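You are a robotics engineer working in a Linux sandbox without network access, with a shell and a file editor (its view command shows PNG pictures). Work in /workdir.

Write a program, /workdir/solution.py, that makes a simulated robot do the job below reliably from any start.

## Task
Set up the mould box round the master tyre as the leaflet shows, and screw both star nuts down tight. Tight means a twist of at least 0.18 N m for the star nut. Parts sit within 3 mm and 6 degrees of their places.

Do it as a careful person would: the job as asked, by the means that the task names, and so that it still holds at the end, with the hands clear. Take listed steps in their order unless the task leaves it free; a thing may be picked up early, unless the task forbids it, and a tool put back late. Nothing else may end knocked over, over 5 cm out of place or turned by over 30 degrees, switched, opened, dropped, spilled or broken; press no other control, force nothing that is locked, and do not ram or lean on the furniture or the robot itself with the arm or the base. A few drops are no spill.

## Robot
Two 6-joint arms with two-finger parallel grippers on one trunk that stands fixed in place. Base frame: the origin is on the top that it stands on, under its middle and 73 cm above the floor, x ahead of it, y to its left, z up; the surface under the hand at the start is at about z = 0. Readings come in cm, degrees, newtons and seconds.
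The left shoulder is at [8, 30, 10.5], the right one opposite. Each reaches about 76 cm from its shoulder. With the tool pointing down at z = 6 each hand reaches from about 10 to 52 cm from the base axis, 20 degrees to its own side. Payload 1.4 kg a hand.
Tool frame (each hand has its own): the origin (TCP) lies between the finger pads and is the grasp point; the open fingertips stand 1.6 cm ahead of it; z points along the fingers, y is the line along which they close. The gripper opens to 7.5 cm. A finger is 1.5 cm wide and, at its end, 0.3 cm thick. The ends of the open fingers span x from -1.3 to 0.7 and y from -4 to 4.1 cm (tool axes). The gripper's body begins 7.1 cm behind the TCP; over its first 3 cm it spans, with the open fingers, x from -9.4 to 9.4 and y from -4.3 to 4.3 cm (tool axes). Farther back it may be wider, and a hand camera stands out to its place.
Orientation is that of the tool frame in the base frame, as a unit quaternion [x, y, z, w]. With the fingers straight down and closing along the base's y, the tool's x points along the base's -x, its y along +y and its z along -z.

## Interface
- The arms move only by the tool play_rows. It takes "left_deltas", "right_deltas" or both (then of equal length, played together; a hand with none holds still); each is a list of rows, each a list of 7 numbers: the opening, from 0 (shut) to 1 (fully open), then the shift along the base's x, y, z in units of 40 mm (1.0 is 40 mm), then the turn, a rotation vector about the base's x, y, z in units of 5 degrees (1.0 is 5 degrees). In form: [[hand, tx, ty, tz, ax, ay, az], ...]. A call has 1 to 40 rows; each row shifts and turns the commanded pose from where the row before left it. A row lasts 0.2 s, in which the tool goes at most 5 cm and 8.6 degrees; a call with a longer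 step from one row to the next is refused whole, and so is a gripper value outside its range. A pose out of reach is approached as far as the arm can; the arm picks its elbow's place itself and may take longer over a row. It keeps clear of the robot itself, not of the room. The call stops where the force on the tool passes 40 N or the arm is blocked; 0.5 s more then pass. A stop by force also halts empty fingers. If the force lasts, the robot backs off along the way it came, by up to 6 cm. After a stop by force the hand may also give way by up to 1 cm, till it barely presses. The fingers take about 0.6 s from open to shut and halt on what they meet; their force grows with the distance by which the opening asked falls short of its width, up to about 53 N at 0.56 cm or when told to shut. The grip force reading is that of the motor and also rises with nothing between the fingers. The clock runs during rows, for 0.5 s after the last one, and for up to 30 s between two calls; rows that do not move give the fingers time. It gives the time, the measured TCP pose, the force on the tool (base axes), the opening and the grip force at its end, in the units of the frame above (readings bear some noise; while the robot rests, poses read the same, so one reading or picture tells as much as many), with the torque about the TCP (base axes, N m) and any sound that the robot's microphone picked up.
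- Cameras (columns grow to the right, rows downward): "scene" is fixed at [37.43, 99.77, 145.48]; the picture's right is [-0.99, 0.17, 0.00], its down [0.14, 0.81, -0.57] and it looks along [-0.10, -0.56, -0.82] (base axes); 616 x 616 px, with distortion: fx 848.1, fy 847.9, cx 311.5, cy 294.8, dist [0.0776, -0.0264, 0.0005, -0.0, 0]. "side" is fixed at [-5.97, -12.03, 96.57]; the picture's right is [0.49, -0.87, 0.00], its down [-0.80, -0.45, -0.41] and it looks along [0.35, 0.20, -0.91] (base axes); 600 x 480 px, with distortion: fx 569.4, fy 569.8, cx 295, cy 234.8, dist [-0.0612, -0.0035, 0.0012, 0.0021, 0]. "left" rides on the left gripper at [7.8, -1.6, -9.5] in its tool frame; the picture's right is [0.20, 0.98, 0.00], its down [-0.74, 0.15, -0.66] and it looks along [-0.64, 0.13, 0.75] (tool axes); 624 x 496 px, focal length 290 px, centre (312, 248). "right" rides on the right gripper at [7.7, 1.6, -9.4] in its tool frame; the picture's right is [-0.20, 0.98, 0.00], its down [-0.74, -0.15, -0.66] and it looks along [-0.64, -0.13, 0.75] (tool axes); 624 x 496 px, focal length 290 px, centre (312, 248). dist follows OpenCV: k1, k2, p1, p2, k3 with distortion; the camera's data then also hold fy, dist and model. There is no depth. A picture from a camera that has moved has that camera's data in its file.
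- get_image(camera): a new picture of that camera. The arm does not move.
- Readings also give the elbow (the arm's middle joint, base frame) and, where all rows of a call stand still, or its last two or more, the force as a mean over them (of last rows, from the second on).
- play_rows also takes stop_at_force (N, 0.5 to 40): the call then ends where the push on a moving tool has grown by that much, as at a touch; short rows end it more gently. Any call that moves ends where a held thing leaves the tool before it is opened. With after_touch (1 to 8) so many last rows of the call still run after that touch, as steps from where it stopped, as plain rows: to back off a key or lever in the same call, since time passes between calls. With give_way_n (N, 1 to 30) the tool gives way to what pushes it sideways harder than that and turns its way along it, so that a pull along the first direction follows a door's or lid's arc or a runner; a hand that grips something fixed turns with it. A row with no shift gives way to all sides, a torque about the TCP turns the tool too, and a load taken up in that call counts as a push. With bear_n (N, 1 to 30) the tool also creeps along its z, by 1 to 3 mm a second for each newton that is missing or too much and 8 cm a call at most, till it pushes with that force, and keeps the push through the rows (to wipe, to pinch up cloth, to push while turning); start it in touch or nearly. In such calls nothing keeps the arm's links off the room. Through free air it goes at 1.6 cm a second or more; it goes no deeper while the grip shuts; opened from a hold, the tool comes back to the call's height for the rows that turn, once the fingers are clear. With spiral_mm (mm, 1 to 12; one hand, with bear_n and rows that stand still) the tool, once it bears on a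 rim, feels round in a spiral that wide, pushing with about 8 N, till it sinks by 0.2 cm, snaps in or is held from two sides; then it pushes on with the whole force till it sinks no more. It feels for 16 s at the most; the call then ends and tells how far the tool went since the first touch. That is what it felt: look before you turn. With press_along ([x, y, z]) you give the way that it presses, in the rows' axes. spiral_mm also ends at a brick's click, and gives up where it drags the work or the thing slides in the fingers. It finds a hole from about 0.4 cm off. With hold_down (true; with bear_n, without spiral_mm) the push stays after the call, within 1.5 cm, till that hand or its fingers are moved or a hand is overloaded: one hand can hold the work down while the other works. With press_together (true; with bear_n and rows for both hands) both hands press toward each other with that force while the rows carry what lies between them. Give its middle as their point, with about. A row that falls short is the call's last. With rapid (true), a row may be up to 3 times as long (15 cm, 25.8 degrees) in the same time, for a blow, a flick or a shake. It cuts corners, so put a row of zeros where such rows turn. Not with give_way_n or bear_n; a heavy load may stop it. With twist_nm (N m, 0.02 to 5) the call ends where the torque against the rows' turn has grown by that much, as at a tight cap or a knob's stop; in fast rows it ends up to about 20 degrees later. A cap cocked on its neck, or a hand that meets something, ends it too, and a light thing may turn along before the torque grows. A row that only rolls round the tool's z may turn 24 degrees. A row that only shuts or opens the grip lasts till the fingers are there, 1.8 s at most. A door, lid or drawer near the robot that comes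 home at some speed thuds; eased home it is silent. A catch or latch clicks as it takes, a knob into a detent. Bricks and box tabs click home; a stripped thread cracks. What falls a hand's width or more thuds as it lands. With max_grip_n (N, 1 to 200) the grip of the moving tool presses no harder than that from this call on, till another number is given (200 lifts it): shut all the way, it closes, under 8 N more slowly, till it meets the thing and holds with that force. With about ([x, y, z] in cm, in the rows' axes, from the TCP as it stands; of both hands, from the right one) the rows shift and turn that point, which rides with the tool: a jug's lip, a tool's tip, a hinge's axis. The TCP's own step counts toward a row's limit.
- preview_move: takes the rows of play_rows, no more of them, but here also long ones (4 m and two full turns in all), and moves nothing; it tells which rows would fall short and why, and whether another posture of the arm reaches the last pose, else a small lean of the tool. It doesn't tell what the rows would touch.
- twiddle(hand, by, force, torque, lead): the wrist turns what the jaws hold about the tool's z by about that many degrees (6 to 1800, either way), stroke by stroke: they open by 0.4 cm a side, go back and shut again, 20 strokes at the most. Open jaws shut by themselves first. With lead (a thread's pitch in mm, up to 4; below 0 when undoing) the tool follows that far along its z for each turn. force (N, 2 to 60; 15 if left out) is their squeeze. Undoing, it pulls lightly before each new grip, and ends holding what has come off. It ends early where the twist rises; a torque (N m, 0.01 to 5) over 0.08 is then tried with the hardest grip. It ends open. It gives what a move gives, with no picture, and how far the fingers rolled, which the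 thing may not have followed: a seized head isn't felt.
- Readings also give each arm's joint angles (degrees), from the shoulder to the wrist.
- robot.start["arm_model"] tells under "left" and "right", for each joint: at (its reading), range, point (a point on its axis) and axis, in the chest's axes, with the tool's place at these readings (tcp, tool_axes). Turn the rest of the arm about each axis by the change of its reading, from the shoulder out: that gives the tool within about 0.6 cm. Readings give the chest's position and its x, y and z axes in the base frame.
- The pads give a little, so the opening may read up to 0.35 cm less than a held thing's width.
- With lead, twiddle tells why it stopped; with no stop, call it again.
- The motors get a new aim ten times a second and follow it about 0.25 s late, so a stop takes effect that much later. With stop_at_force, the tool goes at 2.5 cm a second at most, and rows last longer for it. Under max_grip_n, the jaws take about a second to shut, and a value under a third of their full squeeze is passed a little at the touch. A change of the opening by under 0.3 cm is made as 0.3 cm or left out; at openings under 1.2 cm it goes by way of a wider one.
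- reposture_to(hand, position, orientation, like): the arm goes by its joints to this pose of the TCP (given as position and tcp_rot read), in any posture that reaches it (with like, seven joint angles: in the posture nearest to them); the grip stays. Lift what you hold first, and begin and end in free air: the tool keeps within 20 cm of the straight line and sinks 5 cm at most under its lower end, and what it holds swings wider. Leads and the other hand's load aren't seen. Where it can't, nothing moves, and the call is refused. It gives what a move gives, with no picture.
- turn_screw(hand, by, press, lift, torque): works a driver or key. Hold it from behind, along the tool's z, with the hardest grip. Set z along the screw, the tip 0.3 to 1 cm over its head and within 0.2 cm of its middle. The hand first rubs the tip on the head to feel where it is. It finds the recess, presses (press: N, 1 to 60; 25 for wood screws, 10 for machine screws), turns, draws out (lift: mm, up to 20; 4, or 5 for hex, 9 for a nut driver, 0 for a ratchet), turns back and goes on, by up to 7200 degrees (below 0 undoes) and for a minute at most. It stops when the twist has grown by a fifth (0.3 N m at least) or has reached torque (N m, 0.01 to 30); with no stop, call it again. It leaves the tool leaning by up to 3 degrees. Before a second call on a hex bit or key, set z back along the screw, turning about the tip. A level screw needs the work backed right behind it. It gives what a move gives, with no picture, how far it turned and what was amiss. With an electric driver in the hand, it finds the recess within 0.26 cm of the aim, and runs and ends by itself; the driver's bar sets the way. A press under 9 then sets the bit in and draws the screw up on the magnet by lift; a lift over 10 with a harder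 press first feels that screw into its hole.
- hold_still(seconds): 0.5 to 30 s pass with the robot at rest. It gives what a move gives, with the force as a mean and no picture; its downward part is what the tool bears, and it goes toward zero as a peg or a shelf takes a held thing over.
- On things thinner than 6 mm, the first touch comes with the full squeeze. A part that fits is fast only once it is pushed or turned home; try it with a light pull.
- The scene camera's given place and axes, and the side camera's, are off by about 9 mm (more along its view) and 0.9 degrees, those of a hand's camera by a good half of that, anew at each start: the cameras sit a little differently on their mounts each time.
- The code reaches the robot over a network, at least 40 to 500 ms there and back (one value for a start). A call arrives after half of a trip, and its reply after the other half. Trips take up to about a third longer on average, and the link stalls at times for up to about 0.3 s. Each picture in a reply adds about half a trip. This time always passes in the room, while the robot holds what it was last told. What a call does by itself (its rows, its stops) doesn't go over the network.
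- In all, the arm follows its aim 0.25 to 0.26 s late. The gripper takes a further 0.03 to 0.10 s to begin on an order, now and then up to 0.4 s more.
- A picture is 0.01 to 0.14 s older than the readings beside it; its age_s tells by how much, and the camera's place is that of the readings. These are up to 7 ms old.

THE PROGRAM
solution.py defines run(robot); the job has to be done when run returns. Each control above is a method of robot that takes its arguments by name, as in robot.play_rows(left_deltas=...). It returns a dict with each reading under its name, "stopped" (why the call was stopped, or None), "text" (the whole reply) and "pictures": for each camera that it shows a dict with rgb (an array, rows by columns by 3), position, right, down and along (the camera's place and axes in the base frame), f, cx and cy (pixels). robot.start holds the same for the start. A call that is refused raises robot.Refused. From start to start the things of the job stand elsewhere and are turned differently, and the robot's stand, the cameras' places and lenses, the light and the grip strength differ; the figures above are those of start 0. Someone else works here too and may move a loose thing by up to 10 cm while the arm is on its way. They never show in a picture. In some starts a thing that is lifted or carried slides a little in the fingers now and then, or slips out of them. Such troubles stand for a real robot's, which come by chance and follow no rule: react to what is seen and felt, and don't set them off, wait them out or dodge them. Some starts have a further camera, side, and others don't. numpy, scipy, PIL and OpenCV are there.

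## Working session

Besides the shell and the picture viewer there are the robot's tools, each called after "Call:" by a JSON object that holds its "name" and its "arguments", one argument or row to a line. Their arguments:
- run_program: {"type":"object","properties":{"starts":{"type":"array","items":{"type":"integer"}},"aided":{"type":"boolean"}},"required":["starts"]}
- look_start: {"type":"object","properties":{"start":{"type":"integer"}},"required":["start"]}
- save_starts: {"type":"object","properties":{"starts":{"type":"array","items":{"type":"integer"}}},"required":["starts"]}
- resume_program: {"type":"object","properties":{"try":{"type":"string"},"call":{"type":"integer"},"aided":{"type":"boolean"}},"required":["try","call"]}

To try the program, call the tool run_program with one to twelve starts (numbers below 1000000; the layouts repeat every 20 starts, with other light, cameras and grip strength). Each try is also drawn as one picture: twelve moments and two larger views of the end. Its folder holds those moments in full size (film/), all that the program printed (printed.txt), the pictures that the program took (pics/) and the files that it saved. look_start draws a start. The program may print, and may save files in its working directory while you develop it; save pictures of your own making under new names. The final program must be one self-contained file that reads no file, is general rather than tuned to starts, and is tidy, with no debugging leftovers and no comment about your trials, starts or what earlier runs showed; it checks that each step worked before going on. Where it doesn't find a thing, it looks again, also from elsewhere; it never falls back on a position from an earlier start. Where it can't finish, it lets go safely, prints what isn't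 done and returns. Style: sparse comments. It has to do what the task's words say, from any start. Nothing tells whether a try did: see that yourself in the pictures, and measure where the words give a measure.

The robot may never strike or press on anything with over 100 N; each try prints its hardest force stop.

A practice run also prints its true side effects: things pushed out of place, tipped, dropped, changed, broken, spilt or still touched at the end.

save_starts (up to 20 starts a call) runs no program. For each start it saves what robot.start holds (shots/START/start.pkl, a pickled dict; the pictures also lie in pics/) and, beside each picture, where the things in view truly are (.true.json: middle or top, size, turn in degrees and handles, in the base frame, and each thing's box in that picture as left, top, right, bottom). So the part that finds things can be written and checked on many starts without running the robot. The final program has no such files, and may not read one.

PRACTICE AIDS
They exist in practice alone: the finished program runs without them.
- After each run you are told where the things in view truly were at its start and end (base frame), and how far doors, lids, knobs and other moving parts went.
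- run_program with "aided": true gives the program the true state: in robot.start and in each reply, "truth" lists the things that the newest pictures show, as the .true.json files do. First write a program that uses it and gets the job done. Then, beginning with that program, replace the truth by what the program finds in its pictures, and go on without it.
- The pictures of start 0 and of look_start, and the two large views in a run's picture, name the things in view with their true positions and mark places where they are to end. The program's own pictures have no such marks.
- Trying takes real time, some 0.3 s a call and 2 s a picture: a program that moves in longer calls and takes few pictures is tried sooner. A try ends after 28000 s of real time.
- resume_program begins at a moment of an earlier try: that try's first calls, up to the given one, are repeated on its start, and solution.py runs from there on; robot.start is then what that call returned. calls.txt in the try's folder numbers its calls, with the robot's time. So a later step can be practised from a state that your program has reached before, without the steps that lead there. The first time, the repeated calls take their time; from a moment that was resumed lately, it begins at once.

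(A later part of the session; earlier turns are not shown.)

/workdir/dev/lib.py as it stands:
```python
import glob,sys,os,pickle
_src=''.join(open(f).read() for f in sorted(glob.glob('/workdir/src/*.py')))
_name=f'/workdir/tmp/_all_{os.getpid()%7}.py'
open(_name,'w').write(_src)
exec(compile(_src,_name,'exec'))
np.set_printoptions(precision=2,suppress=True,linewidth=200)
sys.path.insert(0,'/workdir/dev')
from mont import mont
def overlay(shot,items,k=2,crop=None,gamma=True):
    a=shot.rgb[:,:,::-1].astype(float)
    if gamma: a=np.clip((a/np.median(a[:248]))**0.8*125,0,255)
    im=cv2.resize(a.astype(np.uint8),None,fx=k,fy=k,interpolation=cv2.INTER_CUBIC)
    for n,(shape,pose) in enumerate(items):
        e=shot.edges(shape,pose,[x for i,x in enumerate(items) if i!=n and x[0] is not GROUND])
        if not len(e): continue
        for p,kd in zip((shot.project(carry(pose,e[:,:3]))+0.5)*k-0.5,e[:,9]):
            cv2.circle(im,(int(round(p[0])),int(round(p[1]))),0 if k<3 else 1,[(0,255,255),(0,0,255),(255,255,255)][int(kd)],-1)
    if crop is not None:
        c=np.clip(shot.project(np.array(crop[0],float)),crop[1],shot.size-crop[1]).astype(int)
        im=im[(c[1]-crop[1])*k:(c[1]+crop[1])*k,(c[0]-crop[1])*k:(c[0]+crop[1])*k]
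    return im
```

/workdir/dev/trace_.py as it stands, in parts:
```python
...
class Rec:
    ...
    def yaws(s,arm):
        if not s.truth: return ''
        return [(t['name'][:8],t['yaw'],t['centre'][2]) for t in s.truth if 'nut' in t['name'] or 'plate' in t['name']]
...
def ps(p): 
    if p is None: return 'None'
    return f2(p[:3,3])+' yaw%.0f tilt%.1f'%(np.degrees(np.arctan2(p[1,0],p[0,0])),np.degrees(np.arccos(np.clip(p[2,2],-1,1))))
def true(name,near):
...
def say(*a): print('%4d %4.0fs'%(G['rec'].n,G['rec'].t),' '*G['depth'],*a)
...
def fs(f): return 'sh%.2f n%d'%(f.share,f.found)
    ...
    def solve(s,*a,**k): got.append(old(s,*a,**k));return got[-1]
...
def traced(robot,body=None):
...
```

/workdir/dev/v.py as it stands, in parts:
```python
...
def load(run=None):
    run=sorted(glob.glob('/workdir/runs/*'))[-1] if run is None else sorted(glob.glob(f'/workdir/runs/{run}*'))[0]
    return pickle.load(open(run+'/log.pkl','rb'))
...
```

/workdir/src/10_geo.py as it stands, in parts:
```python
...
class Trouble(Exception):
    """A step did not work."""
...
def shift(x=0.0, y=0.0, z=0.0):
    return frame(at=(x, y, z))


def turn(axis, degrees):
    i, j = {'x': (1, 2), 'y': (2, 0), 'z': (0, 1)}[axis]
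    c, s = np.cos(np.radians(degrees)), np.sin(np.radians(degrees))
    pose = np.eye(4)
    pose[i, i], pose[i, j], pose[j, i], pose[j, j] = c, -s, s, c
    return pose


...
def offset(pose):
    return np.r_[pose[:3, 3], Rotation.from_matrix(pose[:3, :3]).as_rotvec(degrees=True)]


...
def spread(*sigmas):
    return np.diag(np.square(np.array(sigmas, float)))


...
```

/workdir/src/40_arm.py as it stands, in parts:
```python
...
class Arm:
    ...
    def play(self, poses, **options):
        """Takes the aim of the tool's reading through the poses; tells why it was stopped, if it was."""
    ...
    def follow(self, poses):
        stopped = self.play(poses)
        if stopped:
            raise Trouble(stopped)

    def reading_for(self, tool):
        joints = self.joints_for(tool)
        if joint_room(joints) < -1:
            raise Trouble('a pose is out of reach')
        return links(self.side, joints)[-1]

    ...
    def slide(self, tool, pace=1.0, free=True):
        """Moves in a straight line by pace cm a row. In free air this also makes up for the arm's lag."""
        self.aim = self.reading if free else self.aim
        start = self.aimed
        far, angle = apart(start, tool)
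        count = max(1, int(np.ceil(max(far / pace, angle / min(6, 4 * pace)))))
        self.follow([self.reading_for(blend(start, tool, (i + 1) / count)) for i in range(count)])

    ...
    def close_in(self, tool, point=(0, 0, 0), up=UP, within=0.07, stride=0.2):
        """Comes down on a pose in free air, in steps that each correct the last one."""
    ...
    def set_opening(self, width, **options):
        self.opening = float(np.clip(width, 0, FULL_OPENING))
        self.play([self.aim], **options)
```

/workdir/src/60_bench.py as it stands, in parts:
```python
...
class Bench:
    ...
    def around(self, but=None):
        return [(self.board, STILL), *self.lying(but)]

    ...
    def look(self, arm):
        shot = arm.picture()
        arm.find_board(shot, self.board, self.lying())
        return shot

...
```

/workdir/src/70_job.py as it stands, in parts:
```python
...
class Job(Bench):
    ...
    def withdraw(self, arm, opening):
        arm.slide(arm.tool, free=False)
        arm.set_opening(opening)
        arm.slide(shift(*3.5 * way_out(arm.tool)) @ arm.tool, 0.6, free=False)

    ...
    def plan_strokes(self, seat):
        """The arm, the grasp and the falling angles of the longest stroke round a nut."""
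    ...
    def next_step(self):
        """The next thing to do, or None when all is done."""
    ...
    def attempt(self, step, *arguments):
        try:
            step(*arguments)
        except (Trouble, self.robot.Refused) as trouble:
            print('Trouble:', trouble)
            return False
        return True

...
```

```bash
cd /workdir; python - <<'E'
import pickle
D=pickle.load(open('runs/023_start1/log.pkl','rb'))
for t in D['shots'][-1]['truth']:
    if 'nut' in t['name'] or 'bar' in t['name'] or 'plate' in t['name']: print(t)
print(D['log'][-5][2].keys())
print(D['log'][-5][2]['text'])
E
cat runs/023_start1/printed.txt | head; for s in 1 2 4; do echo == $s; awk '/plan_strokes/{exit} 1' runs/023_start$s/log.txt | grep -v "locate\|check_hold\|look:" | cut -c1-170 | head -90; done | head -100
```

```text
{'name': 'pouring bar', 'centre': [32.6, 0.4, 8.0], 'size': [16.8, 3.8, 2.5], 'yaw': 61.0, 'tilt': 0, 'foot_top_z': [6.7, 9.2]}
{'name': 'star nut', 'centre': [29.1, -5.8, 8.3], 'size': [2.7, 2.5, 1.6], 'yaw': 26.0, 'tilt': 0, 'foot_top_z': [7.5, 9.1]}
{'name': 'star nut', 'centre': [36.1, 6.8, 8.3], 'size': [2.7, 2.5, 1.6], 'yaw': 21.0, 'tilt': 0, 'foot_top_z': [7.5, 9.1]}
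{'name': 'mould base plate', 'centre': [32.6, 0.5, 4.9], 'size': [17.6, 11.6, 7.9], 'yaw': -119.0, 'tilt': 0, 'foot_top_z': [0.9, 8.8]}
dict_keys(['stopped', 'text', 'time_s', 'left_position', 'left_tcp_rot', 'left_force', 'left_wrist_torque', 'left_gripper_width', 'left_gripper_force', 'left_joint angles', 'left_elbow', 'right_position', 'right_tcp_rot', 'right_force', 'right_wrist_torque', 'right_gripper_width', 'right_gripper_force', 'right_joint angles', 'right_elbow', "right joints allow a turn about the tool's z of", 'chest position', 'chest axes'])
time_s: 1653.3
left_position: [22.3, 41.27, 19.37]
left_tcp_rot: [-0.3, 0.942, 0.047, 0.14]
left_force: [1.1, -0.1, -0.3]
left_wrist_torque: [0.01, -0.03, 0.05]
left_gripper_width: 4.26
left_gripper_force: 0.0
left_joint angles: [-34.4, -19.5, 0.0, 104.1, 78.4, 90.5, 0.9]
left_elbow: [0.39, 26.09, 35.39]
right_position: [36.42, -7.16, 11.95]
right_tcp_rot: [0.774, -0.625, -0.084, -0.053]
right_force: [-1.4, -2.0, -2.6]
right_wrist_torque: [0.06, 0.01, 0.07]
right_gripper_width: 4.23
right_gripper_force: 0.1
right_joint angles: [38.1, 25.2, 0.0, 73.9, 77.1, 79.3, -63.7]
right_elbow: [16.39, -21.81, 34.41]
right joints allow a turn about the tool's z of: [190.0, -50.0]
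chest position: [-0.01, -0.01, 10.49]
chest axes: [[1.0, 0.0, 0.0], [0.0, 1.0, 0.0], [0.0, 0.0, 1.0]]
== 1
   0    0s  calibrate 
  24   52s  fit_blobs: tyre #7,8 sh0.91 n244 (-13.19 -3.90 1.76) yaw76 tilt0.1 TRUE (-13.20 -3.90 1.80) yaw174 tilt0 
  26   57s  fit_blobs: bar #7,9 sh0.78 n518 (1.21 -16.46 1.75) yaw-176 tilt24.7 TRUE (1.20 -16.00 1.67) yaw4 tilt25 
  28   64s  fit_blobs: nut #7,10 sh0.97 n210 (-6.49 -35.59 1.69) yaw104 tilt0.0 TRUE (-6.50 -35.60 1.70) yaw14 tilt0 
  30   68s  fit_blobs: nut #7,11 sh0.95 n207 (-11.18 -26.29 1.67) yaw-58 tilt0.0 TRUE (-11.20 -26.30 1.70) yaw33 tilt0 
  30   68s  find_leaflet: (17.91 4.16 0.09) yaw0 tilt0.4 n=1 TRUE? 
  30   68s  first_move: tyre right w4.6 lean10/10 -> (0.00 0.00 4.05) yaw40 tilt0.0 checks47 
  30   68s  take tyre
  43   92s  first_move: tyre right w4.4 lean10/10 -> (0.00 0.00 4.05) yaw40 tilt0.0 checks5 
  43   92s  place tyre
  58  113s   push: stop at 0.03 (want -0.30) err (0.05 -0.08 0.03 0.03 -0.48 -0.07) [11.8s]
  61  117s  inspect 
  65  123s      tyre #17,18 sh0.95 n242/sh0.95 n243  (0.03 -0.03 4.05) yaw0 tilt0.0 TRUE (0.00 0.00 4.10) yaw158 tilt0
  65  123s  first_move: long wall left w0.6 lean20/20 -> (3.70 0.00 4.30) yaw-90 tilt0.0 checks4 
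  65  123s  take long wall
  80  152s  first_move: long wall left w0.6 lean20/20 -> (3.70 0.00 4.30) yaw-90 tilt0.0 checks1 
  80  152s  place long wall
  82  169s   post_watcher: (-17.48 -11.28 13.12) [19.0s]
  99  190s   push: stop at -0.01 (want -0.30) err (-0.01 0.06 -0.01 0.48 -0.20 0.06) [15.8s]
 102  195s  first_move: long wall left w0.6 lean10/10 -> (-3.70 0.00 4.30) yaw-90 tilt0.0 checks4 
 102  195s  take long wall
 117  227s  first_move: long wall left w0.6 lean10/10 -> (-3.70 0.00 4.30) yaw-90 tilt0.0 checks1 
 117  227s  place long wall
 119  239s   post_watcher: (-20.82 -10.49 15.34) [6.7s]
 137  259s   push: stop at -0.04 (want -0.30) err (-0.01 0.02 -0.04 0.15 -0.17 -0.06) [11.0s]
 140  264s  inspect 
 145  277s      tyre #33,34 sh0.53 n159/sh0.53 n143  (0.03 -0.03 4.05) yaw-0 tilt0.1 TRUE (0.00 0.00 4.10) yaw158 tilt0
 145  277s      long wall #33,34 sh0.73 n449/sh0.74 n453  (3.72 0.02 4.33) yaw90 tilt0.2 TRUE (3.70 0.00 4.30) yaw-90 tilt0
 145  277s      long wall #33,34 sh0.86 n594/sh0.86 n591  (-3.73 0.01 4.31) yaw90 tilt0.1 TRUE (-3.70 0.00 4.30) yaw-90 tilt0
 145  277s  first_move: short wall right w0.6 lean20/20 -> (0.00 5.30 4.30) yaw0 tilt0.0 checks73 
 145  277s  take short wall
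 160  305s  first_move: short wall right w0.6 lean21/21 -> (0.00 5.30 4.30) yaw0 tilt0.0 checks1 
 160  305s  place short wall
 162  315s   post_watcher: (-7.19 17.88 19.43) [4.1s]
 164  315s  first_move: short wall right w0.6 lean20/20 -> (0.00 5.30 4.30) yaw0 tilt0.0 checks1 
 164  315s  place short wall
 167  326s   post_watcher: (-7.65 18.21 19.09) 
 210  376s   push: stop at 0.13 (want -0.30) err (0.03 -0.02 0.13 0.05 -0.01 0.01) 
 213  382s  first_move: short wall right w0.6 lean20/20 -> (0.00 -5.30 4.30) yaw0 tilt0.0 checks110 
 213  382s  take short wall
 227  406s  first_move: short wall right w0.6 lean21/21 -> (0.00 -5.30 4.30) yaw0 tilt0.0 checks1 
 227  406s  place short wall
 229  417s   post_watcher: (-8.99 23.03 18.82) [5.2s]
 231  417s  first_move: short wall right w0.6 lean20/20 -> (0.00 -5.30 4.30) yaw0 tilt0.0 checks1 
 231  417s  place short wall
 234  428s   post_watcher: (-4.64 22.46 14.17) [5.2s]
 272  473s   push: stop at -0.04 (want -0.30) err (-0.01 0.02 -0.02 0.37 -0.60 -0.10) [14.7s]
 275  478s  inspect 
 280  489s      tyre #57,58 sh0.72 n207/sh0.72 n206  (0.02 -0.04 4.06) yaw0 tilt0.1 TRUE (0.00 0.00 4.10) yaw158 tilt0
 280  489s      long wall #57,58 sh0.76 n449/sh0.77 n464  (3.73 0.03 4.31) yaw90 tilt0.1 TRUE (3.70 0.00 4.30) yaw-90 tilt0
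 280  489s      long wall #57,58 sh0.64 n400/sh0.64 n401  (-3.73 0.01 4.29) yaw90 tilt0.1 TRUE (-3.70 0.00 4.30) yaw-90 tilt0
 280  489s      short wall #57,58 sh0.85 n280/sh0.88 n275  (0.09 5.29 4.31) yaw0 tilt0.1 TRUE (0.10 5.30 4.30) yaw0 tilt0
 280  489s      short wall #57,58 sh0.72 n236/sh0.73 n236  (0.06 -5.31 4.35) yaw-0 tilt0.2 TRUE (-0.10 -5.30 4.30) yaw0 tilt0
 280  489s  first_move: bar right w3.8 lean31/20 -> (0.00 0.00 6.70) yaw90 tilt0.0 checks11 
 280  489s  take bar
 295  514s  first_move: bar right w3.8 lean31/20 -> (0.00 0.00 6.70) yaw90 tilt0.0 checks1 
 295  514s  place bar
 315  544s   push: stop at 0.01 (want -0.30) err (0.10 -0.01 0.01 -0.46 -0.50 0.01) [18.8s]
 318  549s  inspect 
 322  556s      tyre #64,65 sh0.81 n46/sh0.81 n46  (0.01 -0.00 4.06) yaw-0 tilt0.1 TRUE (0.00 0.00 4.10) yaw158 tilt0
 322  556s      long wall #64,65 sh0.79 n424/sh0.79 n428  (3.73 0.04 4.31) yaw90 tilt0.1 TRUE (3.70 0.00 4.30) yaw-90 tilt0
 322  556s      long wall #64,65 sh0.73 n475/sh0.73 n473  (-3.73 0.05 4.27) yaw90 tilt0.1 TRUE (-3.70 0.00 4.30) yaw-90 tilt0
 322  556s      short wall #64,65 sh0.86 n130/sh0.92 n123  (0.10 5.31 4.31) yaw0 tilt0.1 TRUE (0.10 5.30 4.30) yaw0 tilt0
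 322  556s      short wall #64,65 sh0.66 n119/sh0.76 n120  (0.06 -5.27 4.32) yaw0 tilt0.1 TRUE (-0.10 -5.30 4.30) yaw0 tilt0
 322  556s      bar #64,65 sh0.89 n446/sh0.88 n446  (0.02 -0.03 6.73) yaw90 tilt0.1 TRUE (0.00 -0.10 6.75) yaw90 tilt0
 322  556s  first_move: nut right w2.4 lean20/20 -> (0.00 7.20 8.90) yaw-40 tilt0.0 checks5 
 322  556s  take nut
 335  577s  first_move: nut right w2.4 lean20/20 -> (0.00 7.20 8.90) yaw-40 tilt0.0 checks1 
 335  577s  place nut
 351  602s   push: stop at 0.04 (want -0.30) err (-0.07 -0.00 0.04 0.26 0.00 -0.06) [10.9s]
 354  607s  first_move: nut right w2.4 lean10/10 -> (0.00 -7.20 8.90) yaw-60 tilt0.0 checks6 
 354  607s  take nut
 367  626s  first_move: nut right w2.4 lean10/10 -> (0.00 -7.20 8.90) yaw-60 tilt0.0 checks2 
 367  626s  place nut
 387  653s   push: stop at -0.09 (want -0.30) err (-0.05 0.01 -0.09 0.49 0.12 0.10) [14.1s]
 390  658s  inspect 
 394  664s      tyre #76,77 sh0.88 n49/sh0.88 n49  (0.01 -0.00 4.06) yaw0 tilt0.1 TRUE (0.00 0.00 4.10) yaw158 tilt0
 394  664s      long wall #76,77 sh0.79 n441/sh0.79 n441  (3.74 0.04 4.31) yaw90 tilt0.1 TRUE (3.70 0.00 4.30) yaw-90 tilt0
 394  664s      long wall #76,77 sh0.71 n462/sh0.71 n462  (-3.73 0.03 4.30) yaw90 tilt0.2 TRUE (-3.70 0.00 4.30) yaw-90 tilt0
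 394  664s      short wall #76,77 sh0.80 n118/sh0.85 n120  (0.11 5.31 4.32) yaw0 tilt0.2 TRUE (0.10 5.30 4.30) yaw0 tilt0
 394  664s      short wall #76,77 sh0.65 n111/sh0.83 n138 LOOSE (-0.06 -5.44 4.40) yaw-1 tilt2.9 TRUE (-0.10 -5.30 4.30) yaw0 tilt0
 394  664s      bar #76,77 sh0.88 n411/sh0.88 n412  (0.03 -0.04 6.74) yaw90 tilt0.2 TRUE (0.00 -0.10 6.75) yaw90 tilt0
 394  664s      nut #76,77 sh0.93 n145/sh0.92 n145  (0.01 7.20 8.92) yaw-41 tilt0.1 TRUE (0.00 7.20 8.90) yaw50 tilt0
 394  664s      nut #76,77 sh0.78 n182/sh0.79 n185  (-0.03 -7.18 8.89) yaw-60 tilt0.1 TRUE (0.00 -7.20 8.90) yaw30 tilt0
 394  664s  straighten (0.00 -5.30 4.30) yaw0 tilt0.0
Trouble: no way to move the short wall
 394  664s  inspect 
 398  674s      tyre #78,79 sh0.89 n51/sh0.86 n50  (0.01 0.01 4.05) yaw0 tilt0.0 TRUE (0.00 0.00 4.10) yaw158 tilt0
 398  674s      long wall #78,79 sh0.80 n430/sh0.80 n428  (3.74 0.05 4.29) yaw90 tilt0.0 TRUE (3.70 0.00 4.30) yaw-90 tilt0
 398  674s      long wall #78,79 sh0.75 n491/sh0.75 n488  (-3.73 0.03 4.28) yaw90 tilt0.1 TRUE (-3.70 0.00 4.30) yaw-90 tilt0
== 2
   0    0s  calibrate 
  24   47s  fit_blobs: bar #7,8 sh0.94 n544 (5.05 -18.48 1.85) yaw-0 tilt0.2 TRUE (5.00 -18.50 1.85) yaw0 tilt0 
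  26   52s  fit_blobs: nut #7,9 sh0.86 n201 (-8.28 -27.19 1.70) yaw77 tilt0.1 TRUE (-8.30 -27.20 1.70) yaw47 tilt0 
  28   55s  fit_blobs: nut #7,10 sh0.94 n204 (-9.18 -21.19 1.70) yaw30 tilt0.0 TRUE (-9.20 -21.20 1.70) yaw120 tilt0 
  40   78s  fit_blobs: tyre #14,15 sh0.92 n245 (-12.79 -3.61 1.76) yaw22 tilt0.2 TRUE (-12.80 -3.60 1.80) yaw-150 tilt0 
  40   78s  find_leaflet: (17.00 1.81 0.10) yaw1 tilt0.2 n=1 TRUE (26.00 0.00 13.30) yaw-90 tilt0 
  40   78s  first_move: tyre left w4.6 lean-0/0 -> (0.00 0.00 4.05) yaw-100 tilt0.0 checks43 
  40   78s  take tyre
```

```bash
cd /workdir; cat > dev/exp.py <<'E'
from trace_ import *
class Exp(Job):
    def measure_nut(self, arm, seat):
        part = seat.part
        for _ in range(2):
            fit = Fit(NUT, part.pose, part.pose, spread(0.15, 0.15, 0.03, 0.3, 0.3, 15), [self.look(arm)], self.around(part))
            if fit.solve(600).share > 0.4:
                angle = np.degrees(np.arctan2(fit.pose[1, 0], fit.pose[0, 0]))
                part.pose = shift(*fit.pose[:2, 3], part.pose[2,3]) @ turn('z', angle)
                say('nut',fs(fit),ps(fit.pose),true('nut',part.pose[:3,3]))
                return angle
        raise Trouble('the nut on the stud was not seen')
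    def turn_to(self, seat, total, fine, limit, press=0.4):
        arm, grasp, angles = self.plan_strokes(seat)
        part, opening = seat.part, grasp.width + 1.8
        name='A' if seat.pose[1,3]>0 else 'B'
        def tool_at(angle, rise=0.0): return shift(*part.pose[:3, 3] + rise * UP) @ turn('z', angle) @ grasp.pose
        def roll(first, last, step, rise=0.0): return [arm.reading_for(tool_at(angle, rise)) for angle in np.linspace(first, last, int(abs(last - first) / step) + 2)]
        def at(first,last): return first + (offset(inv(tool_at((first + last) / 2)) @ arm.tool)[3:] @ grasp.pose[2, :3] + (last - first) / 2)
        if not hasattr(seat,'turned'): seat.turned=0;part.pose[2,3]=8.88
        arm.opening, here = opening, angles[0] - 30
        self.go(arm, tool_at(here, 2.5))
        self.measure_nut(arm, seat)
        arm.close_in(tool_at(here), within=0.2, stride=0.6)
        done=False
        while not done and seat.turned<total-5:
            angle = self.measure_nut(arm, seat)
            first = angles[0] - (angles[0] - angle) % 60
            arm.follow(roll(here, first, 8))
            arm.close_in(tool_at(first), within=0.1)
            arm.set_opening(0, max_grip_n=HARD_GRIP if seat.turned>fine-200 else GRIP)
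            last = max(angles[-1], first - 200, first-(total-seat.turned))
            mid = float(np.clip(first-(fine-seat.turned),last,first))
            if mid<first-1: arm.play(roll(first, mid, 8, -0.1), twist_nm=0.5)
            if mid>last+1:
                for pose in roll(mid, last, 3, -press):
                    stopped = arm.play([pose], twist_nm=0.8)
                    print('step',name,'%.0f lag %.1f tz %.2f Fz %.1f'%(seat.turned+first-at(first,last),offset(inv(arm.reading) @ arm.aim)[5], arm.torque[2], arm.force[2]), [x[1] for x in self.robot.yaws(arm)], stopped or '')
                    if arm.torque[2]>limit or stopped: done=True;break
            here=at(first,last);seat.turned+=first-here
            part.pose = shift(z=PITCH * (here - first) / 360) @ part.pose @ turn('z', here - first)
            print('stroke',name,round(seat.turned),arm.torque)
            arm.slide(arm.tool, free=False)
            arm.set_opening(opening)
        self.withdraw(arm, opening)
    def until_nuts(self):
        for _ in range(60):
            self.leaning=[] if self.seats[-3].part else self.leaning
            if all(s.part for st in self.stages for s in st): return
            if not self.attempt(self.next_step()):
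                for arm in self.arms: self.attempt(self.get_clear, arm)
def body(robot):
    n=int(os.getcwd().split('start')[-1]);j=Exp(robot)
    if n==24:
        j.stages=j.stages[-1:];j.until_nuts();A,B=j.stages[-1]
        j.turn_to(A,2700,2000,.45,.8);return
    j.until_nuts();A,B=j.stages[-1]
    if n==22:
        j.turn_to(A,2400,1950,.5,.8);j.turn_to(B,2400,1900,.5,.8);j.turn_to(A,2400,0,.6,.8)
    if n==44:
        j.turn_to(A,2000,1950,.5,.8);j.turn_to(B,2000,1950,.5,.8)
        for t in (2060,2120,2400):
            j.turn_to(B,t,0,.6,.8);j.turn_to(A,t,0,.6,.8)
        j.turn_to(B,2400,0,.7,1.2)
    if n==9:
        j.turn_to(B,2400,1950,.75,1.2);j.turn_to(A,2400,1900,.75,1.2);j.turn_to(B,2400,0,.8,1.2)
E
cat > solution.py <<'E'
import sys; sys.path.insert(0,'/workdir/dev')
from exp import *
def run(robot): traced(robot,body)
E
python -c "import solution"
```

```text
(no output)
```

Call:
{"name": "run_program", "arguments": {
  "starts": [24,22,44,9],
  "aided": true
}}

```text
start 24: the program ran to its end; ended at 491 s after 304 calls; force stops 0; side effects: none; picture: runs/024_start24/film.png
truly, at the start (base frame, cm): master tyre middle [25.5, 19.3, 1.8], turned 70.0 degrees; long mould wall middle [33.7, 27.3, 3.3], turned -90.0 degrees; short mould wall middle [33.7, -25.2, 3.3], turned -90.0 degrees; long mould wall middle [40.2, 27.3, 3.3], turned -90.0 degrees; short mould wall middle [40.2, -25.2, 3.3], turned -90.0 degrees; pouring bar middle [31.6, -11.5, 2.8], turned 176.0 degrees; star nut middle [23.8, -34.7, 0.8], turned -18.0 degrees; star nut middle [21.5, -29.5, 1.7], turned -128.0 degrees; yellow resin bottle middle [62.7, -37.7, 6.3], turned -98.0 degrees; mould project board middle [31.2, 5.3, 1.4], turned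 -90.0 degrees; mould base plate middle [31.2, 5.3, 4.9], turned -90.0 degrees; teal resin bottle middle [59.7, -47.2, 6.3], turned -118.0 degrees; mould leaflet middle [57.9, 4.0, 13.3], turned -90.0 degrees; silicone tub middle [59.7, 54.3, 5.0], turned -76.0 degrees
truly, at the end (base frame, cm): master tyre middle [25.5, 19.3, 1.8], turned 70.0 degrees; long mould wall middle [33.7, 27.3, 3.3], turned -90.0 degrees; short mould wall middle [33.7, -25.2, 3.3], turned -90.0 degrees; long mould wall middle [40.2, 27.3, 3.3], turned -90.0 degrees; short mould wall middle [40.2, -25.2, 3.3], turned -90.0 degrees; pouring bar middle [31.6, -11.5, 2.8], turned 176.0 degrees; star nut middle [25.5, -2.4, 8.9], turned 89.0 degrees; star nut middle [30.8, 11.0, 8.3], turned -149.0 degrees; mould project board middle [31.2, 5.3, 1.4], turned -90.0 degrees; mould base plate middle [28.1, 4.3, 4.9], turned -112.0 degrees; mould leaflet middle [57.9, 4.0, 13.3], turned -90.0 degrees; teal resin bottle middle [59.7, -47.2, 6.3], turned -118.0 degrees; yellow resin bottle middle [62.7, -37.7, 6.3], turned -98.0 degrees

start 22: the program ran to its end; ended at 1024 s after 727 calls; force stops 0; side effects: none; picture: runs/024_start22/film.png
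truly, at the start (base frame, cm): master tyre middle [23.4, 11.7, 1.8], turned -150.0 degrees; long mould wall middle [38.7, 37.3, 3.3], turned -90.0 degrees; short mould wall middle [38.7, -15.2, 3.3], turned -90.0 degrees; long mould wall middle [45.2, 37.3, 3.3], turned -90.0 degrees; short mould wall middle [45.2, -15.2, 3.3], turned -90.0 degrees; pouring bar middle [41.2, -3.2, 3.1], turned 0.0 degrees; star nut middle [27.0, -5.9, 1.7], turned 120.0 degrees; star nut middle [27.9, -11.9, 1.7], turned 47.0 degrees; mould base plate middle [36.2, 15.3, 4.9], turned -90.0 degrees; mould project board middle [36.2, 15.3, 1.4], turned -90.0 degrees; mould leaflet middle [62.2, 15.3, 13.3], turned -90.0 degrees; teal resin bottle middle [64.7, -37.2, 6.3], turned -118.0 degrees; yellow resin bottle middle [67.7, -27.7, 6.3], turned -98.0 degrees; silicone tub middle [64.7, 64.3, 5.0], turned -76.0 degrees
truly, at the end (base frame, cm): master tyre middle [36.2, 15.4, 4.1], turned 89.0 degrees; long mould wall middle [39.9, 15.4, 4.3], turned -90.0 degrees; short mould wall middle [36.2, 20.6, 4.3], turned 0.0 degrees; long mould wall middle [32.5, 15.4, 4.3], turned -90.0 degrees; short mould wall middle [36.2, 10.1, 4.3], turned -180.0 degrees; pouring bar middle [36.1, 15.5, 8.3], turned -90.0 degrees; star nut middle [36.2, 8.2, 9.1], turned 158.0 degrees; star nut middle [36.2, 22.6, 8.2], turned -122.0 degrees; mould base plate middle [36.2, 15.4, 4.9], turned -90.0 degrees; mould project board middle [36.2, 15.3, 1.4], turned -90.0 degrees; mould leaflet middle [62.2, 15.3, 13.3], turned -90.0 degrees; teal resin bottle middle [64.7, -37.2, 6.3], turned -118.0 degrees; yellow resin bottle middle [67.7, -27.7, 6.3], turned -98.0 degrees

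start 44: the program ran to its end; ended at 1556 s after 926 calls; force stops 0; side effects: none; picture: runs/024_start44/film.png
truly, at the start (base frame, cm): master tyre middle [25.5, 19.3, 1.8], turned 70.0 degrees; long mould wall middle [33.7, 27.3, 3.3], turned -90.0 degrees; short mould wall middle [33.7, -25.2, 3.3], turned -90.0 degrees; long mould wall middle [40.2, 27.3, 3.3], turned -90.0 degrees; short mould wall middle [40.2, -25.2, 3.3], turned -90.0 degrees; pouring bar middle [31.6, -11.5, 2.8], turned 176.0 degrees; star nut middle [23.8, -34.7, 0.8], turned -18.0 degrees; star nut middle [21.5, -29.5, 1.7], turned -128.0 degrees; yellow resin bottle middle [62.7, -37.7, 6.3], turned -98.0 degrees; mould project board middle [31.2, 5.3, 1.4], turned -90.0 degrees; mould base plate middle [31.2, 5.3, 4.9], turned -90.0 degrees; teal resin bottle middle [59.7, -47.2, 6.3], turned -118.0 degrees; mould leaflet middle [57.9, 4.0, 13.3], turned -90.0 degrees; silicone tub middle [59.7, 54.3, 5.0], turned -76.0 degrees
truly, at the end (base frame, cm): master tyre middle [31.1, 5.3, 4.1], turned -90.0 degrees; long mould wall middle [34.9, 5.2, 4.3], turned -91.0 degrees; short mould wall middle [31.2, 10.6, 4.3], turned 179.0 degrees; long mould wall middle [27.4, 5.3, 4.3], turned 89.0 degrees; short mould wall middle [31.0, 0.0, 4.3], turned 180.0 degrees; pouring bar middle [31.1, 5.3, 7.9], turned 90.0 degrees; star nut middle [31.1, -1.9, 8.3], turned 162.0 degrees; star nut middle [31.2, 12.5, 8.3], turned 118.0 degrees; mould base plate middle [31.1, 5.3, 4.9], turned -91.0 degrees; mould project board middle [31.2, 5.3, 1.4], turned -90.0 degrees; mould leaflet middle [57.9, 4.0, 13.3], turned -90.0 degrees; silicone tub middle [59.7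, 54.3, 5.0], turned -76.0 degrees

start 9: the program ran to its end; ended at 886 s after 672 calls; force stops 0; side effects: none; picture: runs/024_start9/film.png
truly, at the start (base frame, cm): master tyre middle [22.6, 22.2, 1.8], turned 124.0 degrees; long mould wall middle [33.7, 27.3, 3.3], turned -90.0 degrees; short mould wall middle [33.7, -25.2, 3.3], turned -90.0 degrees; long mould wall middle [40.2, 27.3, 3.3], turned -90.0 degrees; short mould wall middle [40.2, -25.2, 3.3], turned -90.0 degrees; pouring bar middle [36.2, -13.2, 3.1], turned 0.0 degrees; star nut middle [16.8, 1.9, 1.7], turned -162.0 degrees; star nut middle [17.1, -25.7, 1.7], turned 81.0 degrees; yellow resin bottle middle [62.7, -37.7, 6.3], turned -98.0 degrees; teal resin bottle middle [59.7, -47.2, 6.3], turned -118.0 degrees; mould project board middle [31.2, 5.3, 1.4], turned -90.0 degrees; mould base plate middle [31.2, 5.3, 4.9], turned -90.0 degrees; mould leaflet middle [57.8, 6.2, 13.3], turned -91.0 degrees; silicone tub middle [59.7, 54.3, 5.0], turned -76.0 degrees
truly, at the end (base frame, cm): master tyre middle [31.2, 5.2, 4.1], turned 166.0 degrees; long mould wall middle [34.9, 5.2, 4.3], turned -91.0 degrees; short mould wall middle [31.2, 10.5, 4.3], turned 180.0 degrees; long mould wall middle [27.4, 5.2, 4.3], turned 89.0 degrees; short mould wall middle [31.0, -0.1, 4.3], turned 179.0 degrees; pouring bar middle [31.3, 5.1, 8.5], turned 89.0 degrees; star nut middle [31.3, 12.2, 9.5], turned 31.0 degrees; star nut middle [31.1, -2.0, 8.2], turned 176.0 degrees; mould base plate middle [31.2, 5.2, 4.9], turned -91.0 degrees; mould project board middle [31.2, 5.3, 1.4], turned -90.0 degrees; mould leaflet middle [57.8, 6.2, 13.3], turned -91.0 degrees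; teal resin bottle middle [59.7, -47.2, 6.3], turned -118.0 degrees; yellow resin bottle middle [62.7, -37.7, 6.3], turned -98.0 degrees
```

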